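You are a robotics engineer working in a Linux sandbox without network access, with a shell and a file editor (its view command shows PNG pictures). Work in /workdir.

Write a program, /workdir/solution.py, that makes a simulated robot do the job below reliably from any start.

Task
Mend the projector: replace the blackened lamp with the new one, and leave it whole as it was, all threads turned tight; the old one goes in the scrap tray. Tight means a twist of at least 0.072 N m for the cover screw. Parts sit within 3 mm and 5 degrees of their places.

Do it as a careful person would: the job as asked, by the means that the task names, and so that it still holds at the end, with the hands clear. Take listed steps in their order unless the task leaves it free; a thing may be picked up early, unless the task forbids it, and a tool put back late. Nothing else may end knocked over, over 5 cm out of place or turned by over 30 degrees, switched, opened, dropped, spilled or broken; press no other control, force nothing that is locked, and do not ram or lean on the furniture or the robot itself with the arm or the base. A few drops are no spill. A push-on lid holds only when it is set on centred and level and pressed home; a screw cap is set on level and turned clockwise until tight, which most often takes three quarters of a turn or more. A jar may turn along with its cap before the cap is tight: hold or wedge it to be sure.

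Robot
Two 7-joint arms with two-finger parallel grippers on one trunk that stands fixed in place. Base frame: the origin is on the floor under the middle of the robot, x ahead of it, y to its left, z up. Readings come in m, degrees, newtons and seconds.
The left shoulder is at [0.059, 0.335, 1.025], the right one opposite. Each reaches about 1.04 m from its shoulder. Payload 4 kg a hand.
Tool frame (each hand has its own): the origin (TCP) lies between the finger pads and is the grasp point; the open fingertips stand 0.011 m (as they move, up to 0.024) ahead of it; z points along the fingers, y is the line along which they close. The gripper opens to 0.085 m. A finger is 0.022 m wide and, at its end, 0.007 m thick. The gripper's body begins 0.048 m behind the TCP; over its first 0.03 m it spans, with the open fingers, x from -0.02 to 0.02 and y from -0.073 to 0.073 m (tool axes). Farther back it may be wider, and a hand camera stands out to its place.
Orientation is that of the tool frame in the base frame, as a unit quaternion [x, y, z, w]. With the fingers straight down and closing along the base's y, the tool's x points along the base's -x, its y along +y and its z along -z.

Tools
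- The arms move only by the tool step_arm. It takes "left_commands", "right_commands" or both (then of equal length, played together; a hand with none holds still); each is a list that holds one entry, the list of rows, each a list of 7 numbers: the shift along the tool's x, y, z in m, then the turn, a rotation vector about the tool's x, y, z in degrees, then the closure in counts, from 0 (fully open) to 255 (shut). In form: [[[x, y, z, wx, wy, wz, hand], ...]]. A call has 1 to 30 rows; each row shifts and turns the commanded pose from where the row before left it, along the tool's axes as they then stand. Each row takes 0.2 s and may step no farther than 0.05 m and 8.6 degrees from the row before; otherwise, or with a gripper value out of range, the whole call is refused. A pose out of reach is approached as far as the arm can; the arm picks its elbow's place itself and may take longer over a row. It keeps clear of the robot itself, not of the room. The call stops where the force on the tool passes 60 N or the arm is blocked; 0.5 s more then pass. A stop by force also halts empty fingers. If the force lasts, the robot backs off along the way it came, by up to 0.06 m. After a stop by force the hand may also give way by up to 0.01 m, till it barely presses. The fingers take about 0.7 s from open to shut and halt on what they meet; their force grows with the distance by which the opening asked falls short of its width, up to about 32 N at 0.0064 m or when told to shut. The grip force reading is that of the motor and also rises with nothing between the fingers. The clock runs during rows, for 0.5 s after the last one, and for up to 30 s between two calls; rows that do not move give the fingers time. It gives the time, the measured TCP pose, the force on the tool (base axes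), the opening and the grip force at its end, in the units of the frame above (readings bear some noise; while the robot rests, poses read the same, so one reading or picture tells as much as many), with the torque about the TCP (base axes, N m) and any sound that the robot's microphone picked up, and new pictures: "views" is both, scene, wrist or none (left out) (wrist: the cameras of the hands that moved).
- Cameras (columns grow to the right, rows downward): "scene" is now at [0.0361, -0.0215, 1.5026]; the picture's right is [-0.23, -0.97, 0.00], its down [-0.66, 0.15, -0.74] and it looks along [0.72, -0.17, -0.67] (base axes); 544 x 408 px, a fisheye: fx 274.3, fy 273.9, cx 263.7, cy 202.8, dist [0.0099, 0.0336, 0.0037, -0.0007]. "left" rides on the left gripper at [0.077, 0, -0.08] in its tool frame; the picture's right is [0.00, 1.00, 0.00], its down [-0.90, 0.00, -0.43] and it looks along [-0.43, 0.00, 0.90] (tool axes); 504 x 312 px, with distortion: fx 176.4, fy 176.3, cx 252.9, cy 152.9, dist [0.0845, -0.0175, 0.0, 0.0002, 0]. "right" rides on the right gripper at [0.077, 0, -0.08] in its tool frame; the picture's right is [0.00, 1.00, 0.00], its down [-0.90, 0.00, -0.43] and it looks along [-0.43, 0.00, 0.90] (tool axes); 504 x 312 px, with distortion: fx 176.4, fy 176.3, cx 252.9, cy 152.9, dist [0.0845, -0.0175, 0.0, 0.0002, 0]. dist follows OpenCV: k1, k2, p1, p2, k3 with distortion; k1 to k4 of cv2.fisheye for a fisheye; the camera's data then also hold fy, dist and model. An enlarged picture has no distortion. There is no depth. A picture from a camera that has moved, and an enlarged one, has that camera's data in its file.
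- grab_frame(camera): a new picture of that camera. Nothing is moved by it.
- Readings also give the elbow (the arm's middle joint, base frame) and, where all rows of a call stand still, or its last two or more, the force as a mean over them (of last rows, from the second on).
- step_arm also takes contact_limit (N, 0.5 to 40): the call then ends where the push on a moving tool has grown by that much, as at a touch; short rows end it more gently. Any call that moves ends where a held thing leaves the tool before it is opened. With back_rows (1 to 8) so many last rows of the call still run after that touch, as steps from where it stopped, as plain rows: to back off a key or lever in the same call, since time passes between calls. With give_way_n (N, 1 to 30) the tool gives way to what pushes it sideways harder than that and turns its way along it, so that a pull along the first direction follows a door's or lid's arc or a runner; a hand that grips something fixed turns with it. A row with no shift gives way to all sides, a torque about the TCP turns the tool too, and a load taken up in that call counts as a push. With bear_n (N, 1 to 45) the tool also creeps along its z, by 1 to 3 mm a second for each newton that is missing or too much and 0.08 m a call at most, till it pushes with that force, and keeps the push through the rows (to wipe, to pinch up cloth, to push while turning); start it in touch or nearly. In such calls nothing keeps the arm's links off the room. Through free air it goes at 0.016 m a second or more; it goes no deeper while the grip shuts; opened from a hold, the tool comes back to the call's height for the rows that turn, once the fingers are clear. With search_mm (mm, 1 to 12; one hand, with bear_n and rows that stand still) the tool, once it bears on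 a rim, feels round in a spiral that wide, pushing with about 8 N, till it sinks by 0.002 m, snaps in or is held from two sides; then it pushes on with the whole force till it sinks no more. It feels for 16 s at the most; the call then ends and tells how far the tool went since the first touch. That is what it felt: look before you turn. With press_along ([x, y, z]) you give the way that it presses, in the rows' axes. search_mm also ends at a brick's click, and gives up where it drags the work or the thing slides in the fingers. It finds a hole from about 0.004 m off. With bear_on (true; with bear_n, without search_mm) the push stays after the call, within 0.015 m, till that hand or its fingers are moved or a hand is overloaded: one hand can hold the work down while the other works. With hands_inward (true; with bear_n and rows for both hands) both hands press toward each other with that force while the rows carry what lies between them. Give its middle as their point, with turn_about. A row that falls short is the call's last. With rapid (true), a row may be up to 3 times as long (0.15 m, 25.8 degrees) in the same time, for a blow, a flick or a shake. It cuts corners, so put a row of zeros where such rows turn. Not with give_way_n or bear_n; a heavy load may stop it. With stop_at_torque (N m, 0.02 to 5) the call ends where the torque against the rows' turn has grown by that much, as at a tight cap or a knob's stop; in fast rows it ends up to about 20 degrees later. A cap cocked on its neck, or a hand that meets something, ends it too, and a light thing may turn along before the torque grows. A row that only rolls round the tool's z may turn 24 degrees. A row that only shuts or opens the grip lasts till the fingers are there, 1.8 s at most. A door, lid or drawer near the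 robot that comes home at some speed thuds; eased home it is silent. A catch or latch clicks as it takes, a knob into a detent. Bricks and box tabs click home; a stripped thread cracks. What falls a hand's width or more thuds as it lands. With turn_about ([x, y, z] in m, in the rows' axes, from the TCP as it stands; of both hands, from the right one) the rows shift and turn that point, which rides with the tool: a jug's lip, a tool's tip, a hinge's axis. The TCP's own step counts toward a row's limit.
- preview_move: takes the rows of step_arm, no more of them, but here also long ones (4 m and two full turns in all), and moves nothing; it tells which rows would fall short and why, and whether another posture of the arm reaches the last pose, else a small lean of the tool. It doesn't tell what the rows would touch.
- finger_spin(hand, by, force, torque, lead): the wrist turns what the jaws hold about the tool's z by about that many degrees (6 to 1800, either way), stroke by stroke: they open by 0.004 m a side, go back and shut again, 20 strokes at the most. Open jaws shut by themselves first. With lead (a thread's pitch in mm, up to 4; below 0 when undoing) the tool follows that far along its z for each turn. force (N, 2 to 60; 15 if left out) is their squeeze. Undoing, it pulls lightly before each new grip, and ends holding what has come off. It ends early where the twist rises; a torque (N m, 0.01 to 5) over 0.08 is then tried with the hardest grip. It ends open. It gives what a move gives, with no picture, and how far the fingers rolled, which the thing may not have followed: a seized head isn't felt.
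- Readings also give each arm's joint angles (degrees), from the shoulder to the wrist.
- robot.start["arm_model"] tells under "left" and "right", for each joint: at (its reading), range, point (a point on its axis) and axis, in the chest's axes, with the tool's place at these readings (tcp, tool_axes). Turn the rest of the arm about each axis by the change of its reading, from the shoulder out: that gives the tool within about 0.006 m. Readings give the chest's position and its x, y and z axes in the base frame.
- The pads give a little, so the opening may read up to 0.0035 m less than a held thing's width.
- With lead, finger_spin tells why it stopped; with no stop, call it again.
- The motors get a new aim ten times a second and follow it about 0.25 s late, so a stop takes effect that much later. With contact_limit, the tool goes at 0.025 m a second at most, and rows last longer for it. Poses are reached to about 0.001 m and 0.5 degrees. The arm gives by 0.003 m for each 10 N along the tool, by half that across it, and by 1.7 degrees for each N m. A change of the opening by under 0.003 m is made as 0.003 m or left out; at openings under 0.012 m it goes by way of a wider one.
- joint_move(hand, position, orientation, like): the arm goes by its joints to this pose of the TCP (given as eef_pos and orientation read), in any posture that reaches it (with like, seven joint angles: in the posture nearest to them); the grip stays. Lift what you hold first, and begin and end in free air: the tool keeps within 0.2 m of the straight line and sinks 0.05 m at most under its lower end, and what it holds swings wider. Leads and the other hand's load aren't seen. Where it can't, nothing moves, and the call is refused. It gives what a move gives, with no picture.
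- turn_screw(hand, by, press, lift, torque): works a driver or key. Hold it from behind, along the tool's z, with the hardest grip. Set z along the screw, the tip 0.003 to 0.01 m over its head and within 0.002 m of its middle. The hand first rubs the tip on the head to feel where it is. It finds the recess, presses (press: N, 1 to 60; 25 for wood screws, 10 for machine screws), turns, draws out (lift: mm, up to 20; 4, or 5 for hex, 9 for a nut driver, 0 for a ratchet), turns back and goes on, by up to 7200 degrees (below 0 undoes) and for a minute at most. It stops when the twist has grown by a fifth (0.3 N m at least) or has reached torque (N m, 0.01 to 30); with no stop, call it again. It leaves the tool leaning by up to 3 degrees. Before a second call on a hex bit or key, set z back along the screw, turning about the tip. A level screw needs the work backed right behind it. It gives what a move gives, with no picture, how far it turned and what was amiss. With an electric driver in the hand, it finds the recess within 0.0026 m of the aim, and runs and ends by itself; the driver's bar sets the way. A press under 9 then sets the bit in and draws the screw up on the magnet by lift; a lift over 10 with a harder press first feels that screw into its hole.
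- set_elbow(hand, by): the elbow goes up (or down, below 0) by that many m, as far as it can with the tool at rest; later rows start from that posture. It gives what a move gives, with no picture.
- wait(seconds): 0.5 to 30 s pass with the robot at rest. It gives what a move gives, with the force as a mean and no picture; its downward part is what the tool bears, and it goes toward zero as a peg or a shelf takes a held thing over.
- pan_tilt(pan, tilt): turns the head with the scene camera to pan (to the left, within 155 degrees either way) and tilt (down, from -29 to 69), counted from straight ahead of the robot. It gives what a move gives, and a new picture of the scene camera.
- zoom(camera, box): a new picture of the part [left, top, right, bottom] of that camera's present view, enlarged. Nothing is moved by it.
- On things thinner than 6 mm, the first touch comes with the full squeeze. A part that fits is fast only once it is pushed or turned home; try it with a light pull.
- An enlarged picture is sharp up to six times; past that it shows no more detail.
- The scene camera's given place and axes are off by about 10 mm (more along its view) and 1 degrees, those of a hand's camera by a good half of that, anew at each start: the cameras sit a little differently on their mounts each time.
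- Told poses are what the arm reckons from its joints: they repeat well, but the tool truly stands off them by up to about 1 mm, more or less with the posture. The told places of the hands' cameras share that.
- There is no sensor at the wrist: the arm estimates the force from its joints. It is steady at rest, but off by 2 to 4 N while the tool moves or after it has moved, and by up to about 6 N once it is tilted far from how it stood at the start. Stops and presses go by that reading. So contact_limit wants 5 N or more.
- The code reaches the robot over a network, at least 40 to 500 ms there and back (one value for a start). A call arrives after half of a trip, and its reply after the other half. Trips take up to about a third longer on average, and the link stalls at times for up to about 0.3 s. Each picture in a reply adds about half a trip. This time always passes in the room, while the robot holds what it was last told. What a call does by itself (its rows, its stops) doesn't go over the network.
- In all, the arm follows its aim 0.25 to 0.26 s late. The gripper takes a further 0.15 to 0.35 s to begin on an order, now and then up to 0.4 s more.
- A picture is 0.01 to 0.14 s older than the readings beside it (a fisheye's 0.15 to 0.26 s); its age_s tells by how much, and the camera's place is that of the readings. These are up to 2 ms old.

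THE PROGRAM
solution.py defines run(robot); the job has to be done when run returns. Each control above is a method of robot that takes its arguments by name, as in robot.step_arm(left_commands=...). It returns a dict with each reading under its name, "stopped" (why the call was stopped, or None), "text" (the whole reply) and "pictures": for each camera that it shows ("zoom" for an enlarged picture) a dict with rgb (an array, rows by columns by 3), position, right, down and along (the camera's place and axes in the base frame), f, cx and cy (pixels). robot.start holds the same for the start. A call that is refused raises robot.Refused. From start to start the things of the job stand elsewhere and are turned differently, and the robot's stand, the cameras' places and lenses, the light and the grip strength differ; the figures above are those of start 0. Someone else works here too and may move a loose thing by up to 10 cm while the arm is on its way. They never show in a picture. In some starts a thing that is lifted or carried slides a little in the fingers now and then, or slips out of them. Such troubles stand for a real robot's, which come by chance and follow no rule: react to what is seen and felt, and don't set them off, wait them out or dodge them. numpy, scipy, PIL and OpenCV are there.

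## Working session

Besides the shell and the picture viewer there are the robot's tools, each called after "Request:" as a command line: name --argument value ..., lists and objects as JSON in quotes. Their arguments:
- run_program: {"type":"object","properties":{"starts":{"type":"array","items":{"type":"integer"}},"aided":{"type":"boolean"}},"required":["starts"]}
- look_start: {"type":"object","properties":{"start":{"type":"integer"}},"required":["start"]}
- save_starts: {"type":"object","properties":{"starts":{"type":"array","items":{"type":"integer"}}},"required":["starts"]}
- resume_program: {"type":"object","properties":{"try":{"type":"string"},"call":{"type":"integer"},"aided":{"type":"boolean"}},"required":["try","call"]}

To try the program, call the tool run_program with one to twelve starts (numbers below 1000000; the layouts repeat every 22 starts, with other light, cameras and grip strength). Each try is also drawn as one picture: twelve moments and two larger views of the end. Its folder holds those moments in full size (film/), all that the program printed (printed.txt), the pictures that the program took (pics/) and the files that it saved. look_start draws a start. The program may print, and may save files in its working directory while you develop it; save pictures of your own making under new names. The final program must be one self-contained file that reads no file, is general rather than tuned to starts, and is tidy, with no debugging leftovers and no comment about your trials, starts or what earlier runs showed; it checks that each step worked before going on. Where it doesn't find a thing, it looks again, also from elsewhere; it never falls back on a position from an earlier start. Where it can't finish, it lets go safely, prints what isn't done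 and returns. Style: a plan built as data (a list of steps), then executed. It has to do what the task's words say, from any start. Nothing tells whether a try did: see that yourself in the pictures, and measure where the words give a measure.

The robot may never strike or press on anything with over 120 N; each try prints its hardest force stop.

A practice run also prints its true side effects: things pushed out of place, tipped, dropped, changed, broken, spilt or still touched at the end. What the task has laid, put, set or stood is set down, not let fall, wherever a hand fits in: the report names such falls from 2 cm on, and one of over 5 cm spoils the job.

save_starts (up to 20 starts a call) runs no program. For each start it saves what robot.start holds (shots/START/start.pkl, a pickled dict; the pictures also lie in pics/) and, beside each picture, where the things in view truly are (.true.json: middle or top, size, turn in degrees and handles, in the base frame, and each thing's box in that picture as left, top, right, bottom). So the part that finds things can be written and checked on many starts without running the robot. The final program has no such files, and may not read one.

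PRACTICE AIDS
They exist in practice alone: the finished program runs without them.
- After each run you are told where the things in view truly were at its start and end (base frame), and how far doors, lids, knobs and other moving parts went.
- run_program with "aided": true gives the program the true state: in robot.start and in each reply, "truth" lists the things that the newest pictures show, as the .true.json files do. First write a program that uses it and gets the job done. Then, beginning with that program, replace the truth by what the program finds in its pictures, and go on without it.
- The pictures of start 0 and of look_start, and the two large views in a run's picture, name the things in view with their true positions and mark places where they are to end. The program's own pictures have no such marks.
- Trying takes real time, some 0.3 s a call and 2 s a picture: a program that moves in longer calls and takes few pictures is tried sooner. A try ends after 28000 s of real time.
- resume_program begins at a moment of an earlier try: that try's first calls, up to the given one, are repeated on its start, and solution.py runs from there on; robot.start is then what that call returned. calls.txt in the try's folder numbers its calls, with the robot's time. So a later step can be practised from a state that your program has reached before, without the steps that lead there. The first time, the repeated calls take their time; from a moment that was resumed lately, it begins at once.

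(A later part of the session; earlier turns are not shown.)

```bash
cd /workdir; cat src/60_plan.py; cat dev/hooks.py; cat build.sh lg.sh resume.sh smoke.sh
```

```text
# ---------------------------------------------------------------------------------------------------- the plan

Step = namedtuple("Step", "task action arguments")
ATTEMPTS = 4

PLAN = [
    Step("set up the hand cameras", Job.get_ready, ()),
    Step("find the projector, the scrap tray, the screwdriver, the new lamp and the pegs", Job.survey, ()),
    Step("slide the projector within reach", Job.bring_projector_near, ()),
    Step("stand the new lamp within reach", Job.stand_ready, ("new_lamp",)),
    Step("break the cover screws loose", Job.drive_screws, (LOOSEN,)),
    Step("undo the first screw", Job.undo_screw, (0,)),
    Step("stand the first screw in its peg", Job.park_screw, (0,)),
    Step("undo the second screw", Job.undo_screw, (1,)),
    Step("stand the second screw in its peg", Job.park_screw, (1,)),
    Step("take the cover off", Job.set_aside, ("cover",)),
    Step("take the heat shield off", Job.set_aside, ("shield",)),
    Step("put the blackened lamp in the scrap tray", Job.scrap_old_lamp, ()),
    Step("fit the new lamp", Job.fit_part, ("new_lamp",)),
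    Step("put the heat shield back", Job.fit_part, ("shield",)),
    Step("put the cover back", Job.fit_part, ("cover",)),
    Step("put the first screw back", Job.fit_screw, (0,)),
    Step("run the first screw in", Job.run_screw_in, (0,)),
    Step("put the second screw back", Job.fit_screw, (1,)),
    Step("run the second screw in", Job.run_screw_in, (1,)),
    Step("tighten the cover screws", Job.drive_screws, (TIGHTEN,)),
    Step("take the hands clear", Job.withdraw, ()),
]

RETREAT = [
    Step("lift the hands", Job.recover, ()),
    Step("put away what is held", Job.put_away, ()),
    Step("empty the hands", Job.empty_hands, ()),
    Step("take the hands clear", Job.withdraw, ()),
]


def perform(job, step, refused):
    """Carry the step out, beginning it anew after a mishap, and tell whether it got done."""
    trouble = None
    for _ in range(ATTEMPTS):
        try:
            if trouble:
                job.recover()
            step.action(job, *step.arguments)
            return True
        except (Trouble, refused) as mishap:
            trouble = mishap
    print(f"Could not {step.task}: {trouble}.")
    return False


def run(robot):
    job = Job(robot)
    for number, step in enumerate(PLAN):
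        if not perform(job, step, robot.Refused):
            for measure in RETREAT:
                perform(job, measure, robot.Refused)
            print("Not done: " + "; ".join(left.task for left in PLAN[number:-1]) + ".")
            return
    print("The projector is mended.")


# ======== DEV HOOKS
import builtins, time, os, traceback
from PIL import Image
np.set_printoptions(precision=4,suppress=True,linewidth=200)
T0=time.time(); STATE={'t':0,'truth':{},'n':0,'calls':0,'last':{}}
def log(*a):
    with open('log.txt','a') as f: builtins.print('%5.0f c%d'%(STATE['t'],STATE['calls']),*a,file=f)
def print(*a): builtins.print(*[str(x)[:110] for x in a]); log(*a)
class Proxy:
    def __init__(s,r): s.r=r; s.start=r.start; s.Refused=r.Refused
    def __getattr__(s,n):
        f=getattr(s.r,n)
        def g(**k):
            try: r=f(**k)
            except s.Refused as e: log('    REFUSED',n,str(e)[:150]); raise
            STATE['calls']+=1; STATE['t']=r.get('t',STATE['t'])
            if 't' in r and 'left_eef_pos' in r: STATE['last']=r
            if r.get('truth'):
                STATE['truth']={}
                for t in r['truth']:
                    if 'centre' in t: STATE['truth'].setdefault(t['name'],[]).append(t)
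            if n=='step_arm':
                h='left' if 'left_commands' in k else 'right'
                ex=' | '.join(l for l in r['text'].split('\n') if not l.startswith(('left_','right_','t:','chest','head','right joints','left joints','stopped')))
                o={a:b for a,b in k.items() if 'commands' not in a and a!='press_along'}
                if VERBOSE or STATE.get('more',0)>0 or r['stopped'] or ex.strip() or 'bear_n' in k:
                    log('   ',h,len(k[h+'_commands'][0]),o,r[h+'_eef_pos'],'F',r[h+'_contact_force'],'T',r[h+'_ft_torque'][2],'w',r[h+'_gripper_width'],'g',r[h+'_grip_force'],'j',[round(a) for a in r[h+'_joint angles']],(r['stopped'] or '')[:70],ex[:200])
            if n=='step_arm': STATE['more']=2 if 'bear_n' in k and len(k[h+'_commands'][0])>10 else STATE.get('more',0)-1
            if n=='joint_move': log('    JOINT_MOVE',r[k['hand']+'_joint angles'])
            if n=='set_elbow': log('    ELBOW',STATE['j'][k['hand']],r[k['hand']+'_joint angles'],r['stopped'])
            if 'left_joint angles' in r: STATE['j']={h:r[h+'_joint angles'] for h in('left','right')}
            if n=='preview_move': log('    preview',r['text'][:120])
            if n=='zoom': STATE['pic']=r['pictures']['zoom']
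            return r
        return g
VERBOSE=False
TN={'projector':('projector',(-.0595,0,.0028)),'new lamp':('lamp',(0,0,.0285)),'blackened lamp':('blackened lamp',(0,0,.0285)),'scrap tray':('scrap tray',(0,0,.0125)),'screwdriver':('stubby screwdriver',(-.0028,0,.0477)),'heat shield':('heat shield',(0,0,.033)),'cover':('lamp cover',(0,0,.0358))}
def versus(part,pose):
    if pose is not None and part.name=='pair of pegs' and 'projector board' in STATE['truth']:
        b=STATE['truth']['projector board'][0]; return 'err %s yaw %.1f/%s'%(((pose[:3,3]-apply(frame([*b['centre'][:2],.76])@turn(b['yaw']*Z),[.0722,.085,0]))*1000).round(1),yaw_of(pose),b['yaw'])
    if pose is None or part.name not in TN: return ''
    n,c=TN[part.name]; t=STATE['truth'].get(n)
    if not t: return 'no truth'
    t=t[0]; return 'err %s yaw %.1f/%s tilt %.1f/%s'%(((apply(pose,c)-t['centre'])*1000).round(1),wrapped(yaw_of(pose)),t['yaw'],angle_between(pose[:3,2],Z),t['tilt'])
def keep(view,shapes,pose,tag):
    im=view.raw.copy(); STATE['n']+=1
    if pose is not None:
        for t,_,px,n in outline(view,shapes,pose,5):
            for u in px:
                if abs(u)<3000: cv2.circle(im,(int(round(u.real)),int(round(u.imag))),0,(0,255,0),-1)
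    n='v%03d_%s'%(STATE['n'],tag.replace(' ','')); Image.fromarray(im).save(n+'.jpg',quality=90)
    import pickle; pickle.dump(dict(pic=view.pic,hand=view.hand,camera=view.camera,pose=pose,truth=STATE['truth']),open(n+'.pkl','wb')); return n[:4]
_vi=View.__init__
def vi(s,p,h,m): _vi(s,p,h,m); s.raw=p['rgb']; s.pic=p; STATE['view']=s
View.__init__=vi
_loc=locate
def locate(view,shapes,*a):
    m=_loc(view,shapes,*a); STATE['loc']=(view,shapes,m); return m
_fit=fit
def fit(views,*a,**k):
    m=_fit(views,*a,**k); STATE.setdefault('fits',[]).append(m.score); return m
def wrap(cls,name,after=None,before=None):
    f=getattr(cls,name)
    def g(s,*a,**k):
        if before: before(s,*a)
        r=f(s,*a,**k)
        if after: after(s,r,*a)
        return r
    setattr(cls,name,g)
def a_ex(s,m,arm,part,guess,*a):
    v,sh,_=STATE['loc']; log('  examine',arm.name,part.name,keep(v,sh,m.pose,part.name),'score %.2f'%m.score,m.pose[:3,3],'d %.2f'%distance(v.eye,m.pose[:3,3]),versus(part,m.pose))
wrap(Bench,'examine',a_ex)
def b_cg(arm): STATE['grip']=arm.grip; STATE['fits']=[]
def a_cg(arm,r):
    v=STATE['view']; D=inverse(STATE['grip'])@arm.grip; p=arm.held
    log('  grip',p.name,keep(v,p.shapes,v.hand@arm.grip,'grip'),'sc %.2f'%max(STATE['fits']),'moved',((arm.grip-STATE['grip'])[:3,3]*1000).round(1),'turn',turn_of(arm.grip@inverse(STATE['grip'])).round(1),'w',arm.opening,'new',versus(p,v.hand@arm.grip))
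wrap(Arm,'check_grip',a_cg,b_cg)
wrap(Head,'calibrate',lambda s,r,sh,p:log('  head',keep(STATE['view'],[],None,'head'),(s.mount[:3,3]*1000).round(1),turn_of(s.mount).round(2),'%.2f'%STATE['fits'][-1]))
wrap(Bench,'check_seat',lambda s,r,arm,part:log('  seat',part.name,keep(STATE['view'],part.shapes,part.pose,'seat'),np.round(STATE['fits'][-3:],2),versus(part,part.pose)))
wrap(Job,'best_swing',lambda s,r,arm,screw,way,lead:log('  swing',arm.name,s.screws.index(screw),'radial %.0f'%arm.bearing_to(s.hole_of(screw)),'gate',GATEWAYS.index(r.gateway),'merit %.0f entry %.0f start %.0f angle %.0f'%(r.merit,r.entry,r.start,r.angle),'w',arm.opening,'tilt %.0f'%angle_between(s.driver_over(arm,screw,0,0)[:3,2],-Z)))
wrap(Arm,'calibrate',lambda s,r:log('  mount',s.name,((inverse(CAMERA_MOUNT)@s.mount)[:3,3]*1000).round(1),turn_of(inverse(CAMERA_MOUNT)@s.mount).round(2),'%.2f'%STATE['fits'][-1]))
_si=sightings
def sightings(views,part,*a):
    t=time.time(); r=_si(views,part,*a); log('  sightings',part.name,'%.1fs'%(time.time()-t),keep(views[-1],part.shapes,r[0].pose if r else None,'wide'),[(round(m.score,2),apply(m.pose,part.middle).round(3).tolist()) for m in r[:3]],versus(part,r[0].pose) if r else ''); return r
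def hand(arm,p): return '%s %s tilt %.0f posture %s'%(arm.name,p[:3,3],angle_between(p[:3,2],-Z),np.round(arm.posture(p),3))
_ap=Bench.approach
def ap(s,thing,plan,look):
    def p():
        o=plan(); log('  plan',thing.name,'cost %.1f'%o.cost,hand(o.arm,o.pose if not o.arm.held else o.pose@inverse(o.arm.grip))); return o
    return _ap(s,thing,p,look)
Bench.approach=ap
wrap(Bench,'take',lambda s,arm,part,*a:log('  taken',part.name,'w',arm.opening,'g',STATE['last'][arm.name+'_grip_force'],'j',STATE['last'][arm.name+'_joint angles']))
wrap(Bench,'free_places',lambda s,r,part,*a:log('  spots',keep(STATE['view'],[],None,'spots'),len(r),list(dict.fromkeys(tuple(apply(p,part.middle)[:2].round(2).tolist()) for p in r))))
wrap(Bench,'push_home',lambda s,r,arm,home,p:log('  home',((arm.pose@arm.grip-home)[:3,3]*1000).round(1)),lambda s,arm,home,p:log('  touched',((arm.pose@arm.grip-home)[:3,3]*1000).round(1),hand(arm,arm.pose)))
def tscrew(job,screw):
    h=job.hole_of(screw); return [(t['yaw'],t['tilt'],t['foot_top_z'][1],((np.array(t['centre'])-h)[:2]*1000).round(1).tolist()) for t in STATE['truth'].get('cover screw',[]) if distance(t['centre'][:2],h[:2])<.02]
def a_sl(s,r,screw):
    v,sh,m=STATE['loc']; log('  slots',s.screws.index(screw),keep(v,sh,m.pose,'slots'),'score %.2f'%m.score,'bearing %.1f'%((r+yaw_of(s.projector.pose))%90),'off',((m.pose[:2,3]-s.hole_of(screw)[:2])*1000).round(1),'true',[t[0]%90 for t in tscrew(s,screw)],tscrew(s,screw))
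wrap(Job,'slots_of',a_sl)
wrap(Job,'spin',lambda s,r,screw,way,st:log('  spin',s.screws.index(screw),way,len(st),'height %.1f hold %s seated %.1f'%(r[0]*1000,r[1],screw.seated*1000)))
def tscrews(at): return [(((np.array(t['centre'])-at)*1000).round(1).tolist(),t['yaw'],t['tilt']) for t in STATE['truth'].get('cover screw',[]) if distance(t['centre'],at)<.03]
def a_sh(s,m,arm,pose):
    v,sh,_=STATE['loc']; log('  head',keep(v,sh,m.pose,'head'),'score %.2f'%m.score,'off',((m.pose-pose)[:3,3]*1000).round(1),'true',tscrews(apply(m.pose,-.00175*Z)))
wrap(Job,'see_head',a_sh)
wrap(Bench,'note_table',None,lambda s,h:log('  table %.4f was %.4f'%(h,s.table)))
wrap(Job,'take_screw',lambda s,arm,*a:log('  pinched w',arm.opening,'g',STATE['last'][arm.name+'_grip_force'],hand(arm,arm.pose)))
_td=Arm.touch_down
def td(arm,*a):
    r=_td(arm,*a); j=STATE['job']
    if isinstance(arm.held,Screw):
        P=arm.pose@arm.grip; log('  screw at',[((P-k.pose)[:3,3]*1000).round(1) for k in(arm.held.hole,arm.held.peg) if distance(P[:3,3],k.pose[:3,3])<.03],'tilt %.1f'%angle_between(P[:3,2],Z))
    return r
Arm.touch_down=td
import pickle,base64,zlib
PARTS=['projector','leaflet','tray','driver','new_lamp','old_lamp','shield','cover','pegs']
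class Pk(pickle.Pickler):
    def persistent_id(s,o):
        j=STATE['job']
        if o is j.arms[0].robot: return 'robot'
        for n in PARTS:
            if o is getattr(j,n): return n
        for i,a in enumerate(j.arms):
            if o is a: return 'arm%d'%i
        for n in globals():
            if n.startswith('BY_') and o is globals()[n]: return n
        for i,c in enumerate(j.screws):
            for k,v in(('',c),('.hole',c.hole),('.peg',c.peg)):
                if o is v: return 'screws[%d]%s'%(i,k)
def snapshot(job,name):
    import io
    d=dict(job={k:v for k,v in vars(job).items() if k not in PARTS+['arms','parts','screws','head']},head=job.head.mount,screws=[{k:v for k,v in vars(s).items() if k in('socket','slots','driven','seated','pose','origin','lost_at')} for s in job.screws],
      arms=[{k:({a:b for a,b in v.items() if a!='rgb'} if k=='lens' else v) for k,v in vars(a).items() if k!='chain'} for a in job.arms],
      parts={n:{k:v for k,v in vars(getattr(job,n)).items() if k in('pose','origin','lost_at','give')} for n in PARTS},calls=STATE['calls'])
    f=io.BytesIO(); Pk(f).dump(d); open('snap_%s_c%d.pkl'%(name,STATE['calls']),'wb').write(f.getvalue())
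def restore(job,blob):
    import io
    class U(pickle.Unpickler):
        def persistent_load(s,n): return job.arms[0].robot if n=='robot' else job.arms[int(n[3])] if n.startswith('arm') else globals()[n] if n.startswith('BY_') else eval('job.'+n,dict(job=job))
    d=U(io.BytesIO(blob)).load(); vars(job).update(d['job']); job.head.mount=d['head']
    for s,v in zip(job.screws,d['screws']): vars(s).update(v)
    for a,v in zip(job.arms,d['arms']): vars(a).update(v)
    for n,v in d['parts'].items(): vars(getattr(job,n)).update(v)
    STATE['calls']=d['calls']
MODEL={'arm_model': {'left': {'at': [-12.52, 21.29, -35.29, 82.82, 12.2, 79.58, 156.92], 'range': [[-175.0, 175.0], [-126.0, 126.0], [-175.0, 175.0], [2.0, 145.0], [-175.0, 175.0], [-117.0, 117.0], [-175.0, 175.0]], 'point': [[0.06, 0.33, -0.1284], [0.0588, 0.3352, 0.0], [0.132, 0.358, 0.196], [0.2043, 0.3688, 0.3934], [0.3908, 0.2824, 0.3577], [0.4866, 0.2414, 0.3389], [0.4869, 0.2407, 0.1715]], 'axis': [[0.0, 0.0, -1.0], [-0.2168, 0.9762, 0.0], [0.3544, 0.0787, 0.9318], [0.3486, 0.9135, -0.2098], [0.9052, -0.3862, -0.1775], [0.3921, 0.9199, -0.0019], [0.0024, -0.003, -1.0]], 'slides': [False, False, False, False, False, False, False], 'tcp': [0.4873, 0.2403, 0.0294], 'tool_axes': [[-1.0, 0.0001, -0.0024], [0.0001, 1.0, -0.0031], [0.0024, -0.003, -1.0]]}, 'right': {'at': [1.68, 16.34, -32.42, 79.4, 8.65, 86.79, 146.54], 'range': [[-175.0, 175.0], [-126.0, 126.0], [-175.0, 175.0], [2.0, 145.0], [-175.0, 175.0], [-117.0, 117.0], [-175.0, 175.0]], 'point': [[0.06, -0.33, -0.1284], [0.0602, -0.3354, 0.0], [0.1195, -0.34, 0.2019], [0.1752, -0.333, 0.4047], [0.3452, -0.2127, 0.3938], [0.4333, -0.1542, 0.3878], [0.433, -0.154, 0.2203]], 'axis': [[0.0, 0.0, 1.0], [-0.0293, 0.9996, 0.0], [-0.2811, -0.0082, -0.9596], [-0.5389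, 0.8287, 0.1508], [-0.8322, -0.5516, 0.0569], [-0.5524, 0.8336, 0.0006], [0.001, 0.0, 1.0]], 'slides': [False, False, False, False, False, False, False], 'tcp': [0.4329, -0.154, 0.0783], 'tool_axes': [[-1.0, -0.0014, 0.001], [-0.0014, 1.0, 0.0], [-0.001, 0.0, -1.0]]}}}
RESUME=None; EXPERIMENT=None
_ji=Job.__init__
def ji(s,robot):
    if RESUME:
        r=robot.pan_tilt(pan=0,tilt=45); r.update(MODEL); r['pictures'].update(left=None,right=None); robot.start=r
    _ji(s,robot); STATE['job']=s
    if RESUME:
        restore(s,zlib.decompress(base64.b64decode(RESUME))); STATE['calls']+=1
        for a in s.arms: a.read(r)
Job.__init__=ji
_run=run
def run(robot):
    global PLAN
    def mk(i,st):
        def act(job,*a):
            log('STEP',i,st.task,'real %.0f'%(time.time()-T0)); snapshot(job,'%02d'%i)
            try: getattr(job,st.action.__name__)(*a)
            except (Trouble,robot.Refused) as e: log('TROUBLE',e,[f.name for f in traceback.extract_tb(e.__traceback__) if f.name!='g'][1:]); snapshot(job,'trouble'); raise
        return st._replace(action=act)
    PLAN=[mk(i,s) for i,s in enumerate(PLAN) if KEEP(i)]
    try:
        _run(Proxy(robot))
        if EXPERIMENT: EXPERIMENT(STATE['job'])
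    except Exception as e: log(traceback.format_exc()); builtins.print('CRASH',repr(e)[:100])
    log('END real %.0f'%(time.time()-T0))
KEEP=lambda i:True
#!/bin/bash
# ./build.sh final | ./build.sh dev ['extra python']
cd /workdir; cat src/*.py > solution.py
if [ "$1" = dev ]; then cat dev/hooks.py >> solution.py; echo -e "$2" >> solution.py; fi
python3 -m py_compile solution.py && wc -l solution.py
#!/bin/bash
# lg.sh RUN START FROMPATTERN [grep -v pattern] [head]
sed -n "/$3/,\$p" /workdir/runs/$1_start$2/log.txt | grep -Ev "${4:-sightings}" | sed -E 's/ stopped in row ([0-9]+) \((left|right) hand\): the force on the tool.*/ TOUCH \1/; s/  +/ /g' | cut -c1-${W:-190} | head -${5:-60}
#!/bin/bash
# resume.sh SNAPFILE 'extra python' : dev build that restores the snapshot
cd /workdir; b=$(python3 -c "import zlib,base64,sys;print(base64.b64encode(zlib.compress(open('$1','rb').read())).decode())")
n=$(basename $1 | sed -E 's/snap_0?([0-9]+)_.*/\1/'); case $n in snap*) n=99;; esac
./build.sh dev "RESUME='$b'\nKEEP=lambda i:i>=$n\n$2"
#!/bin/bash
mkdir -p /tmp/smoke; cd /tmp/smoke; rm -f *; python3 -m pyflakes /workdir/solution.py 2>/dev/null | grep -i undefined; python3 - <<'PY'
import runpy,pickle
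class R:
    start=pickle.load(open('/workdir/shots/0/start.pkl','rb'))
    class Refused(Exception): pass
    def __getattr__(s,n):
        def f(**k): raise SystemExit('smoke ok: first call '+n)
        return f
runpy.run_path('/workdir/solution.py')['run'](R())
PY
```

```bash
cd /workdir; grep -H TROUBLE runs/053_*/log.txt | cut -c1-200; ls runs/053_start6 | head -80
```

```text
runs/053_start1/log.txt:  599 c333 TROUBLE the screw is not in its hole ['park_screw', 'move_screw', 'take_screw', 'check_socket']
runs/053_start10/log.txt: 1407 c789 TROUBLE the cover screw slipped out of the fingers ['fit_screw', 'move_screw', 'play', 'read']
runs/053_start12/log.txt:  666 c386 TROUBLE the screw is not in its hole ['park_screw', 'move_screw', 'check_socket']
runs/053_start13/log.txt:  588 c321 TROUBLE the screw is not in its hole ['park_screw', 'move_screw', 'check_socket']
runs/053_start17/log.txt: 1006 c537 TROUBLE the screw is not in its hole ['park_screw', 'move_screw', 'check_socket']
runs/053_start18/log.txt:  801 c441 TROUBLE the cover screw slipped out of the fingers ['park_screw', 'move_screw', 'move', 'play', 'read']
runs/053_start19/log.txt:  697 c335 TROUBLE the cover screw slipped out of the fingers ['park_screw', 'move_screw', 'ap', 'approach', 'go', 'travel', 'move', 'play', 'read']
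runs/053_start21/log.txt:  856 c479 TROUBLE the screw is not in its hole ['park_screw', 'move_screw', 'check_socket']
runs/053_start6/log.txt:  755 c414 TROUBLE the screw is not in its hole ['park_screw', 'move_screw', 'check_socket']
calls.txt
film
film.png
log.txt
pics
printed.txt
snap_00_c0.pkl
snap_01_c9.pkl
snap_02_c72.pkl
snap_03_c72.pkl
snap_04_c72.pkl
snap_05_c213.pkl
snap_06_c269.pkl
snap_07_c298.pkl
snap_08_c354.pkl
snap_08_c416.pkl
snap_trouble_c414.pkl
solution.py
v001_wide.jpg
v001_wide.pkl
v002_wide.jpg
v002_wide.pkl
v003_projector.jpg
v003_projector.pkl
v004_projector.jpg
v004_projector.pkl
v005_head.jpg
v005_head.pkl
v006_wide.jpg
v006_wide.pkl
v007_wide.jpg
v007_wide.pkl
v008_scraptray.jpg
v008_scraptray.pkl
v009_scraptray.jpg
v009_scraptray.pkl
v010_wide.jpg
v010_wide.pkl
v011_screwdriver.jpg
v011_screwdriver.pkl
v012_screwdriver.jpg
v012_screwdriver.pkl
v013_wide.jpg
v013_wide.pkl
v014_newlamp.jpg
v014_newlamp.pkl
v015_newlamp.jpg
v015_newlamp.pkl
v016_wide.jpg
v016_wide.pkl
v017_pairofpegs.jpg
v017_pairofpegs.pkl
v018_pairofpegs.jpg
v018_pairofpegs.pkl
v019_projector.jpg
v019_projector.pkl
v020_head.jpg
v020_head.pkl
v021_slots.jpg
v021_slots.pkl
v022_projector.jpg
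v022_projector.pkl
v023_head.jpg
v023_head.pkl
v024_slots.jpg
v024_slots.pkl
v025_spots.jpg
v025_spots.pkl
v026_newlamp.jpg
v026_newlamp.pkl
v027_grip.jpg
v027_grip.pkl
v028_grip.jpg
v028_grip.pkl
v029_newlamp.jpg
v029_newlamp.pkl
v030_screwdriver.jpg
v030_screwdriver.pkl
v031_grip.jpg
v031_grip.pkl
```

```bash
cd /workdir; grep -H "  head v" runs/053_*/log.txt | grep score | sed 's/runs.053_//; s/.log.txt://' | cut -c1-170 | awk '{print}' | head -150
```

```text
start1  136 c87   head v024 score 0.81 off [-0.6  0.3  0. ] true [([-0.1, -0.0, -0.3], -62.0, 0)]
start1  140 c92   head v027 score 0.86 off [ 0.2 -0.5  0. ] true [([-0.1, 0.2, -0.3], -62.0, 0)]
start1  300 c181   head v040 score 0.81 off [-0.3  0.4  0. ] true [([-0.3, -0.1, -0.7], -28.0, 0)]
start1  304 c186   head v043 score 0.88 off [ 0.2 -0.6  0. ] true [([-0.2, -0.1, -0.6], -29.0, 0)]
start1  435 c247   head v047 score 0.85 off [-0.3  1.1  0. ] true [([-0.2, 0.7, 0.4], 66.0, 0)]
start1  470 c272   head v050 score 0.67 off [ 0.2 -0.5  0. ] true [([-0.3, 0.8, 0.4], 26.0, 0)]
start1  599 c333   head v053 score 0.32 off [ 0.8 -0.7  0. ] true [([-2.6, 2.3, 0.1], -1.0, 37)]
start10  279 c160   head v035 score 0.83 off [-0.3  0.2  0. ] true [([-0.1, 1.8, 1.2], -45.0, 0)]
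start10  284 c165   head v038 score 0.88 off [ 0.5 -0.5  0. ] true [([0.1, 1.5, 1.2], -45.0, 0)]
start10  445 c256   head v051 score 0.84 off [-0.6  0.2  0. ] true [([0.4, 1.2, 0.9], -13.0, 0)]
start10  450 c261   head v054 score 0.84 off [ 0.3 -0.3  0. ] true [([0.2, 0.8, 0.7], -19.0, 0)]
start10  585 c322   head v058 score 0.70 off [-0.6  0.9  0. ] true [([0.3, 1.4, 1.4], 62.0, 0)]
start10  625 c347   head v061 score 0.63 off [ 0.7 -0.3  0. ] true [([0.6, 1.5, 1.4], 8.0, 0)]
start10  756 c407   head v064 score 0.78 off [-0.  -1.1  0. ] true [([0.2, 0.8, 1.1], 67.0, 0)]
start10  793 c432   head v067 score 0.55 off [-0.4  1.1  0. ] true [([0.8, 1.0, 1.4], 13.0, 0)]
start10 1137 c650   head v105 score 0.58 off [ 0.4 -0.2  0. ] true [([1.3, 1.7, 1.4], 8.0, 0)]
start10 1174 c675   head v108 score 0.76 off [-1.1  0.2  0. ] true [([0.6, 0.6, 1.3], 93.0, 0)]
start10 1301 c732   head v111 score 0.87 off [-1.2  0.1  0. ] true [([0.7, 0.9, 1.1], 89.0, 0)]
start10 1350 c764   head v115 score 0.84 off [-1.3  0.1  0. ] true [([0.8, 0.8, 1.1], 89.0, 0)]
start10 1358 c769   head v118 score 0.56 off [-1.   0.4  0. ] true [([1.0, 1.0, 1.6], 13.0, 0)]
start12   98 c76   head v020 score 0.85 off [-0.1  0.6  0. ] true [([0.1, -0.8, -0.1], -105.0, 0)]
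start12  102 c81   head v023 score 0.86 off [-0.3 -0.5  0. ] true [([0.7, 0.1, 0.0], -105.0, 0)]
start12  322 c203   head v041 score 0.80 off [-0.1  0.6  0. ] true [([0.3, -0.6, 0.1], -69.0, 0)]
start12  326 c208   head v044 score 0.86 off [-0.3 -0.5  0. ] true [([0.8, 0.1, -0.1], -70.0, 0)]
start12  452 c269   head v048 score 0.51 off [-0.3 -0.   0. ] true [([0.2, 0.2, 0.5], -15.0, 0)]
start12  484 c293   head v051 score 0.72 off [0.6 0.5 0. ] true [([0.1, -0.4, 0.6], -40.0, 0)]
start12  624 c355   head v054 score 0.79 off [ 0.7 -0.2  0. ] true [([0.4, 0.7, 0.3], 6.0, 0)]
start12  666 c386   head v059 score 0.44 off [ 1.9 -1.3  0. ] true [([-0.6, 0.2, 0.7], -25.0, 0)]
start13  140 c92   head v022 score 0.83 off [-0.2  0.5  0. ] true [([-0.4, -0.2, -0.1], -78.0, 0)]
start13  146 c97   head v025 score 0.88 off [ 0.1 -0.5  0. ] true [([-0.6, -0.6, -0.2], -78.0, 0)]
start13  385 c224   head v043 score 0.86 off [-0.4  0.6  0. ] true [([-0.4, -0.4, 0.2], -45.0, 0)]
start13  390 c229   head v046 score 0.88 off [ 0.1 -0.6  0. ] true [([-0.4, -0.6, -0.3], -44.0, 0)]
start13  541 c290   head v050 score 0.75 off [-0.2  0.3  0. ] true [([0.2, 0.4, -0.1], 42.0, 0)]
start13  588 c321   head v055 score 0.27 off [ 0.3 -1.1  0. ] true [([-0.4, 1.0, -0.4], 30.0, 0)]
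start16  131 c87   head v024 score 0.67 off [-0.7  0.2  0. ] true [([0.2, -0.8, 0.9], -31.0, 0)]
start16  136 c92   head v027 score 0.86 off [ 0.4 -0.2  0. ] true [([-0.4, -0.9, 0.8], -31.0, 0)]
start16  296 c182   head v040 score 0.78 off [-0.6 -0.   0. ] true [([0.0, -0.2, 0.7], 2.0, 0)]
start16  300 c187   head v043 score 0.85 off [ 0.5 -0.3  0. ] true [([-0.8, -0.8, 0.6], -3.0, 0)]
start16  426 c244   head v047 score 0.85 off [-0.9  0.5  0. ] true [([-0.4, -0.1, 1.2], 69.0, 0)]
start16  461 c269   head v050 score 0.73 off [-0.5  0.6  0. ] true [([-0.4, 0.2, 1.2], 108.0, 0)]
start16  624 c352   head v054 score 0.78 off [-0.  -0.7  0. ] true [([-1.2, 1.0, 0.9], 68.0, 0)]
start16  656 c374   head v057 score 0.60 off [0.1 0.2 0. ] true [([-0.0, 0.9, 0.6], 14.0, 0)]
start16  979 c582   head v092 score 0.72 off [-0.5  0.5  0. ] true [([-0.3, -0.1, 0.6], 108.0, 0)]
start16 1015 c608   head v095 score 0.79 off [-0.7  0.5  0. ] true [([-0.6, -0.9, 0.8], 90.0, 0)]
start16 1138 c664   head v098 score 0.87 off [-0.6  0.7  0. ] true [([-0.7, 0.3, 0.6], 91.0, 0)]
start16 1188 c697   head v102 score 0.88 off [-0.5  0.5  0. ] true [([-0.7, 0.8, 0.6], 89.0, 0)]
start16 1195 c702   head v105 score 0.63 off [-0.2 -0.7  0. ] true [([-0.5, 1.5, 1.1], 14.0, 0)]
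start16 1233 c725   head v108 score 0.79 off [0.1 0.4 0. ] true [([-0.4, -1.1, 2.1], -16.0, 0)]
start16 1338 c775   head v111 score 0.85 off [0.1 0.1 0. ] true [([-0.7, 0.2, 1.9], -14.0, 0)]
start16 1387 c807   head v115 score 0.86 off [-0.1  0.1  0. ] true [([-0.7, 0.3, 1.9], -29.0, 0)]
start16 1459 c846   head v119 score 0.85 off [-0.2  0.   0. ] true [([-0.4, 0.3, 1.9], -31.0, 0)]
start16 1577 c912   head v124 score 0.85 off [-0.4  0.2  0. ] true [([-0.5, -0.0, 1.9], -32.0, 0)]
start16 1626 c945   head v128 score 0.86 off [-0.5  0.   0. ] true [([-0.7, 0.3, 1.9], -32.0, 0)]
start16 1631 c950   head v131 score 0.85 off [-0.8  0.4  0. ] true [([-0.4, 0.3, 1.9], 92.0, 0)]
start16 1635 c955   head v134 score 0.86 off [-0.4 -0.   0. ] true [([-0.7, 0.4, 1.9], -32.0, 0)]
start16 1804 c1048   head v147 score 0.83 off [-0.9  0.6  0. ] true [([-0.2, -0.8, 1.9], 49.0, 0)]
start16 1808 c1053   head v150 score 0.86 off [-0.6  0.1  0. ] true [([-0.2, -0.7, 1.9], -77.0, 0)]
start17  118 c82   head v022 score 0.86 off [0.1 0.4 0. ] true [([-0.1, -0.5, -0.0], -113.0, 0)]
start17  123 c87   head v025 score 0.88 off [-0.2 -0.6  0. ] true [([0.3, -0.2, -0.1], -113.0, 0)]
start17  360 c214   head v043 score 0.86 off [0.1 0.6 0. ] true [([0.2, -0.7, 0.3], -75.0, 0)]
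start17  364 c219   head v046 score 0.87 off [-0.3 -0.6  0. ] true [([0.5, -0.6, -0.0], -113.0, 0)]
start17  500 c290   head v056 score 0.88 off [-0.5 -0.7  0. ] true [([0.2, -0.2, -0.6], -113.0, 0)]
start17  636 c361   head v066 score 0.87 off [-0.3 -0.5  0. ] true [([0.4, -0.7, -0.1], -75.0, 0)]
start17  775 c422   head v070 score 0.82 off [0.4 0.5 0. ] true [([0.5, 0.1, 0.2], -4.0, 0)]
start17  812 c447   head v073 score 0.78 off [ 0.  -0.4  0. ] true [([0.4, 0.0, 0.4], -27.0, 0)]
start17  965 c509   head v076 score 0.80 off [-0.9 -0.9  0. ] true [([0.2, 0.5, 0.1], -2.0, 0)]
start17 1006 c537   head v081 score 0.21 off [-0.8  0.1  0. ] true [([2.8, -0.9, 0.2], -35.0, 0)]
start18  240 c149   head v031 score 0.85 off [-0.2  0.5  0. ] true [([0.6, 0.0, 0.4], -79.0, 0)]
start18  245 c154   head v034 score 0.88 off [ 0.1 -0.7  0. ] true [([0.5, -0.1, 0.6], -79.0, 0)]
start18  413 c246   head v047 score 0.85 off [-0.3  0.5  0. ] true [([-1.1, -1.0, 1.3], -51.0, 0)]
start18  417 c251   head v050 score 0.88 off [-0.1 -0.5  0. ] true [([-1.4, -1.4, 1.1], -51.0, 0)]
start18  554 c312   head v054 score 0.79 off [-0.1  0.2  0. ] true [([0.5, 0.6, 0.7], 50.0, 0)]
start18  589 c337   head v057 score 0.77 off [ 0.9 -0.7  0. ] true [([0.3, 0.1, 0.7], 14.0, 0)]
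start18  764 c418   head v061 score 0.78 off [0.7 0.  0. ] true [([-0.2, 0.8, 0.4], 49.0, 0)]
start19  123 c76   head v020 score 0.87 off [0.2 0.4 0. ] true [([0.7, -0.0, 0.6], -111.0, 0)]
start19  129 c81   head v023 score 0.86 off [-0.1 -0.7  0. ] true [([-0.0, 0.1, 0.5], -111.0, 0)]
start19  332 c176   head v036 score 0.85 off [-0.1  0.6  0. ] true [([1.1, -1.3, 0.3], -75.0, 0)]
start19  338 c181   head v039 score 0.87 off [-0.3 -0.6  0. ] true [([1.0, -0.9, 0.9], -79.0, 0)]
start19  475 c238   head v043 score 0.73 off [0.2 0.2 0. ] true [([1.0, -0.5, 1.1], -7.0, 0)]
start19  513 c261   head v046 score 0.73 off [ 0.1 -0.6  0. ] true [([0.4, 0.0, 0.9], -32.0, 0)]
start19  671 c323   head v049 score 0.76 off [-0.8  0.2  0. ] true [([1.1, 0.3, 0.6], 2.0, 0)]
start2  246 c151   head v031 score 0.85 off [-0.1  0.4  0. ] true [([0.6, 0.5, 0.8], -76.0, 0)]
start2  251 c156   head v034 score 0.86 off [ 0.3 -0.6  0. ] true [([-0.3, 0.8, 0.0], -76.0, 0)]
start2  432 c251   head v047 score 0.85 off [-0.3  0.6  0. ] true [([0.7, -0.2, 0.1], -41.0, 0)]
start2  437 c256   head v050 score 0.87 off [ 0.1 -0.6  0. ] true [([-0.3, 0.1, 0.5], -37.0, 0)]
start2  576 c316   head v054 score 0.78 off [-0.8  0.9  0. ] true [([0.1, 0.5, 0.8], 37.0, 0)]
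start2  610 c338   head v057 score 0.77 off [0.3 0.5 0. ] true [([0.7, -0.1, 0.8], 21.0, 0)]
start2  756 c401   head v060 score 0.80 off [ 0.  -0.1  0. ] true [([-0.1, 0.6, 0.5], 33.0, 0)]
start2  796 c426   head v063 score 0.72 off [0.3 0.3 0. ] true [([0.3, 0.3, 0.9], -3.0, 0)]
start2 1144 c637   head v098 score 0.72 off [0.4 0.1 0. ] true [([0.5, -0.2, 0.9], 21.0, 0)]
start2 1180 c662   head v101 score 0.78 off [-0.3  0.3  0. ] true [([0.4, -0.2, 1.3], 39.0, 0)]
start2 1316 c721   head v104 score 0.86 off [-0.5 -0.5  0. ] true [([1.1, -1.0, 1.1], 36.0, 0)]
start2 1370 c754   head v108 score 0.87 off [-0.5 -0.4  0. ] true [([1.0, -0.9, 1.1], 35.0, 0)]
start2 1383 c760   head v111 score 0.69 off [-0.1  1.2  0. ] true [([0.3, 0.3, 1.6], -3.0, 0)]
start2 1420 c785   head v114 score 0.81 off [-0.1 -1.   0. ] true [([0.8, 0.7, 1.5], 38.0, 0)]
start2 1552 c843   head v117 score 0.86 off [-0.3 -1.   0. ] true [([1.0, -0.0, 1.3], 5.0, 0)]
start2 1607 c876   head v121 score 0.87 off [-0.5 -1.   0. ] true [([1.5, -0.2, 1.3], 6.0, 0)]
start2 1612 c881   head v124 score 0.86 off [-0.6 -0.3  0. ] true [([1.3, -0.9, 1.3], 37.0, 0)]
start2 1616 c886   head v127 score 0.86 off [-0.6 -1.   0. ] true [([1.1, 0.1, 1.3], 6.0, 0)]
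start2 1794 c980   head v140 score 0.86 off [-0.5 -0.1  0. ] true [([0.7, -1.1, 1.3], -6.0, 0)]
start2 1798 c985   head v143 score 0.87 off [-0.5 -0.9  0. ] true [([1.1, -0.1, 1.3], -38.0, 0)]
start20  287 c152   head v031 score 0.84 off [-0.   0.4  0. ] true [([0.5, 0.3, 1.1], -78.0, 0)]
start20  293 c157   head v034 score 0.86 off [ 0.2 -0.6  0. ] true [([0.5, 1.3, 0.4], -78.0, 0)]
start20  496 c251   head v047 score 0.70 off [-0.2  0.5  0. ] true [([0.8, -0.7, 0.9], -41.0, 0)]
start20  502 c256   head v050 score 0.85 off [ 0.1 -0.6  0. ] true [([0.9, 0.4, 0.5], -42.0, 0)]
start20  656 c316   head v054 score 0.82 off [-0.3  0.4  0. ] true [([0.6, 0.4, 1.1], 39.0, 0)]
start20  702 c341   head v057 score 0.78 off [-0.2  0.4  0. ] true [([1.5, -0.5, 1.1], 27.0, 0)]
start20  859 c402   head v060 score 0.84 off [-0.2 -0.8  0. ] true [([0.8, 0.8, 0.8], 40.0, 0)]
start20  900 c424   head v063 score 0.69 off [-0.3 -0.7  0. ] true [([1.6, 0.4, 1.1], -4.0, 0)]
start20 1309 c643   head v101 score 0.73 off [-0.2  0.3  0. ] true [([1.6, -0.5, 1.1], 27.0, 0)]
start20 1367 c669   head v104 score 0.83 off [-0.5  0.4  0. ] true [([0.7, 0.6, 1.5], 47.0, 0)]
start20 1512 c723   head v107 score 0.88 off [0.3 1.2 0. ] true [([0.8, 0.6, 1.3], 49.0, 0)]
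start20 1574 c756   head v111 score 0.86 off [0.4 1.  0. ] true [([1.0, 0.5, 1.3], 48.0, 0)]
start20 1582 c761   head v114 score 0.69 off [-0.1 -0.3  0. ] true [([1.7, 0.4, 1.8], -4.0, 0)]
start20 1620 c783   head v117 score 0.81 off [0.6 0.2 0. ] true [([0.7, 0.6, 1.0], 26.0, 0)]
start20 1768 c841   head v120 score 0.88 off [ 0.8 -0.1  0. ] true [([0.9, 0.5, 0.8], 22.0, 0)]
start20 1832 c875   head v124 score 0.86 off [ 0.7 -0.2  0. ] true [([0.7, 0.4, 0.8], 22.0, 0)]
start20 1838 c880   head v127 score 0.87 off [0.4 0.9 0. ] true [([1.2, -0.3, 0.8], 49.0, 0)]
start20 1844 c885   head v130 score 0.87 off [ 0.7 -0.2  0. ] true [([0.8, 0.9, 0.8], 22.0, 0)]
start20 2047 c981   head v143 score 0.68 off [0.4 1.  0. ] true [([1.1, -0.1, 0.8], 7.0, 0)]
start20 2053 c986   head v146 score 0.83 off [ 0.7 -0.2  0. ] true [([1.2, 0.0, 0.8], -19.0, 0)]
start21  128 c94   head v022 score 0.85 off [-0.1  0.6  0. ] true [([0.7, -0.3, 0.2], -101.0, 0)]
start21  132 c99   head v025 score 0.87 off [-0.3 -0.5  0. ] true [([0.9, -0.3, 0.3], -101.0, 0)]
start21  354 c224   head v043 score 0.85 off [-0.1  0.6  0. ] true [([1.1, -0.3, -0.3], -75.0, 0)]
start21  359 c229   head v046 score 0.87 off [-0.  -0.8  0. ] true [([0.9, 0.0, -0.3], -101.0, 0)]
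start21  493 c300   head v056 score 0.87 off [-0.1 -0.3  0. ] true [([0.9, -0.6, 0.4], -72.0, 0)]
start21  637 c361   head v060 score 0.75 off [-0.3  0.1  0. ] true [([0.5, 0.4, 0.5], 4.0, 0)]
start21  670 c386   head v063 score 0.70 off [1.2 0.1 0. ] true [([0.8, -0.0, 0.2], -28.0, 0)]
start21  814 c448   head v066 score 0.77 off [ 0.  -0.2  0. ] true [([1.2, 0.3, -0.1], 7.0, 0)]
start21  856 c479   head v071 score 0.26 off [-0.4 -0.   0. ] true [([2.2, -0.5, -0.0], -23.0, 0)]
start6  109 c77   head v020 score 0.83 off [0.4 0.4 0. ] true [([-1.3, 0.9, 0.2], -116.0, 0)]
start6  114 c82   head v023 score 0.85 off [-0.1 -0.7  0. ] true [([-0.8, 1.0, 0.3], -116.0, 0)]
start6  342 c208   head v041 score 0.86 off [0.  0.7 0. ] true [([-0.3, 0.1, 0.4], -84.0, 0)]
start6  347 c213   head v044 score 0.85 off [-0.4 -0.7  0. ] true [([-0.2, 0.7, 0.2], -87.0, 0)]
start6  492 c275   head v048 score 0.73 off [-0.1  0.3  0. ] true [([-1.3, 0.9, 0.2], -4.0, 0)]
start6  528 c298   head v051 score 0.77 off [ 0.8 -0.1  0. ] true [([-0.6, 1.3, 0.7], -28.0, 0)]
start6  673 c360   head v054 score 0.79 off [ 0.3 -1.   0. ] true [([-1.1, 0.6, 0.4], 4.0, 0)]
start6  755 c414   head v066 score 0.00 off [0. 0. 0.] true [([1.2, 2.7, 0.6], -25.0, 0)]
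```

```bash
cd /workdir; for s in 10 18 19; do echo == $s; grep -B14 "TROUBLE" runs/053_start$s/log.txt | sed -E 's/  +/ /g' | cut -c1-230; done
```

```text
== 10
 1350 c764 head v115 score 0.84 off [-1.3 0.1 0. ] true [([0.8, 0.8, 1.1], 89.0, 0)]
 1350 c764 slots 0 v116 score 0.84 bearing 88.9 off [-1.3 0.1] true [89.0] [(89.0, 0, 0.887, [-0.4, 0.9])]
 1350 c764 STEP 17 put the second screw back real 1400
 1350 c764 plan pair of pegs cost 2.7 left [0.929 0.2947 0.7851] tilt 35 posture [ 0.694 72.301 33.796 -6.126]
 1358 c768 examine left pair of pegs v117 score 0.74 [0.9159 0.3072 0.7591] d 0.18 err [-0.5 -2.1 -0.9] yaw -36.8/-36.0
 1358 c769 head v118 score 0.56 off [-1. 0.4 0. ] true [([1.0, 1.0, 1.6], 13.0, 0)]
 1370 c776 left 21 {'contact_limit': 6} [0.9277, 0.2955, 0.7841] F [-0.2, 0.6, -0.1] T -0.1 w 0.0128 g 0.8 j [-7, 75, -32, 39, 39, 37, -10] stopped in row 16 (left hand): the force on the tool changed by as muc 
 1371 c777 table 0.7381 was 0.7391
 1373 c778 pinched w 0.0088 g 21.0 left [0.9272 0.2958 0.796 ] tilt 35 posture [ 0.693 71.15 34.476 -8.124]
 1373 c778 plan projector cost 0.6 left [0.5344 0.403 0.8864] tilt 168 posture [ 0.692 112.729 161.652 -49.484]
 1381 c782 examine left projector v119 score 0.98 [0.5666 0.3842 0.8053] d 0.26 err [ 0.3 -1.9 -1.9] yaw -44.7/-45.0 tilt 0.0/0
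 1390 c788 left 19 {'contact_limit': 6} [0.5268, 0.3946, 0.9153] F [1.7, -0.5, -0.1] T 0.15 w 0.0088 g 21.2 j [9, 24, -4, 116, 58, 41, -113] stopped in row 8 (left hand): the force on the tool changed by as much 
 1390 c788 screw at [array([-0.2, -0.2, 3.8])] tilt 0.2
 1407 c789 left 3 {'search_mm': 2, 'bear_n': 8.7} [0.5168, 0.3825, 0.9063] F [1.6, -0.8, -0.5] T 0.19 w 0.0 g 21.6 j [13, 24, -3, 119, 61, 40, -119] stopped in row 3 (left hand): it sank and bears again, or is held from the left t
 1407 c789 TROUBLE the cover screw slipped out of the fingers ['fit_screw', 'move_screw', 'play', 'read']
== 18
 753 c412 spin 1 1 6 height 3.0 hold True seated 4.0
 753 c412 STEP 8 stand the second screw in its peg real 872
 753 c412 plan projector cost 0.1 right [0.5801 0.1195 0.9099] tilt 20 posture [ 0.611 44.77 46.985 -1.19 ]
 764 c417 examine right projector v060 score 0.98 [0.5997 0.0849 0.8073] d 0.25 err [ 0.1 -0.5 0.1] yaw -79.8/-79.0 tilt 0.0/0
 764 c418 head v061 score 0.78 off [0.7 0. 0. ] true [([-0.2, 0.8, 0.4], 49.0, 0)]
 774 c425 right 21 {'contact_limit': 6} [0.5791, 0.1175, 0.9099] F [1.4, 0.0, 2.4] T 0.09 w 0.0131 g 0.0 j [37, 44, -8, 70, 8, 46, -6] stopped in row 14 (right hand): the force on the tool changed by as mu 
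 776 c426 table 0.7401 was 0.7401
 778 c427 pinched w 0.0092 g 30.8 right [0.5789 0.1182 0.9218] tilt 20 posture [ 0.614 43.947 48.689 -1.393]
 778 c427 plan pair of pegs cost 0.1 right [ 0.7678 -0.2597 0.7615] tilt 154 posture [ 0.965 124.163 138.703 62.677]
 785 c431 examine right pair of pegs v062 score 0.60 [ 0.7589 -0.2379 0.7601] d 0.17 err [-1. 0.2 0.1] yaw -86.4/-86.0
 793 c435 ELBOW [56.1, 56.0, 41.2, 80.7, 8.7, 41.8, -84.0] [46.3, 51.8, 21.6, 80.2, 31.7, 46.0, -100.4] None
 793 c436 examine right pair of pegs v063 score 0.69 [ 0.7582 -0.2386 0.7601] d 0.25 err [-1.6 -0.5 0.1] yaw -84.4/-86.0
 793 c437 examine right pair of pegs v064 score 0.68 [ 0.7588 -0.2389 0.7601] d 0.25 err [-1. -0.8 0.1] yaw -85.6/-86.0
 801 c441 right 2 {} [0.7603, -0.2609, 0.7986] F [-0.1, 0.3, 0.4] T -0.14 w 0.0 g 23.7 j [-5, 56, -19, 70, 21, 37, -6] stopped in row 2 (right hand): the held thing left the tool; the comma 
 801 c441 TROUBLE the cover screw slipped out of the fingers ['park_screw', 'move_screw', 'move', 'play', 'read']
== 19
 527 c266 examine left projector v047 score 0.98 [ 0.5769 -0.0254 0.8071] d 0.24 err [ 1. -0.1 -0.1] yaw -111.8/-112.0 tilt 0.0/0
 535 c269 left 26 {'contact_limit': 6} [0.577, -0.0067, 0.9079] F [-0.8, -2.1, 1.1] T 0.3 w 0.0 g 28.9 j [34, 48, 2, 58, -2, 74, 0] stopped in row 18 (left hand): the force on the tool changed by as muc 
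 543 c273 left 26 {'contact_limit': 6} [0.5765, 0.0143, 0.9118] F [-0.9, -1.2, 1.2] T 0.15 w 0.0 g 28.6 j [32, 47, 2, 60, -2, 73, 1] stopped in row 14 (left hand): the force on the tool changed by as muc 
 655 c314 left 26 {'contact_limit': 6} [0.5767, 0.0145, 0.9149] F [-0.4, -0.6, 1.2] T 0.22 w 0.0 g 28.9 j [47, 49, 36, 62, -27, 77, 17] stopped in row 11 (left hand): the force on the tool changed by as muc 
 660 c317 spin 1 1 7 height 3.1 hold True seated 3.9
 660 c317 STEP 8 stand the second screw in its peg real 778
 660 c317 plan projector cost 0.2 right [0.5765 0.0141 0.9097] tilt 20 posture [ 0.548 36.432 38.888 6.926]
 671 c322 examine right projector v048 score 0.97 [ 0.576 -0.0259 0.8071] d 0.24 err [ 0.2 -0.7 -0.1] yaw -111.9/-112.0 tilt 0.0/0
 671 c323 head v049 score 0.76 off [-0.8 0.2 0. ] true [([1.1, 0.3, 0.6], 2.0, 0)]
 686 c330 right 21 {'contact_limit': 6} [0.5748, 0.0142, 0.9096] F [-0.5, 0.9, 0.9] T 0.05 w 0.0132 g 0.2 j [15, 40, -31, 85, 28, 42, -16] stopped in row 15 (right hand): the force on the tool changed by as mu 
 688 c331 table 0.7398 was 0.7399
 690 c332 pinched w 0.0087 g 38.2 right [0.5744 0.0135 0.9218] tilt 20 posture [ 0.551 35.448 40.826 6.934]
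 690 c332 plan pair of pegs cost 0.2 right [ 0.7585 -0.349 0.7611] tilt 145 posture [ 0.996 121.307 148.942 99.443]
 697 c335 right 7 {} [0.72, -0.3512, 0.813] F [0.3, 0.2, 2.1] T 0.03 w 0.0 g 28.6 j [-15, 51, -21, 80, 22, 34, -7] stopped in row 7 (right hand): the held thing left the tool; the comma heard: thud
 697 c335 TROUBLE the cover screw slipped out of the fingers ['park_screw', 'move_screw', 'ap', 'approach', 'go', 'travel', 'move', 'play', 'read']
```

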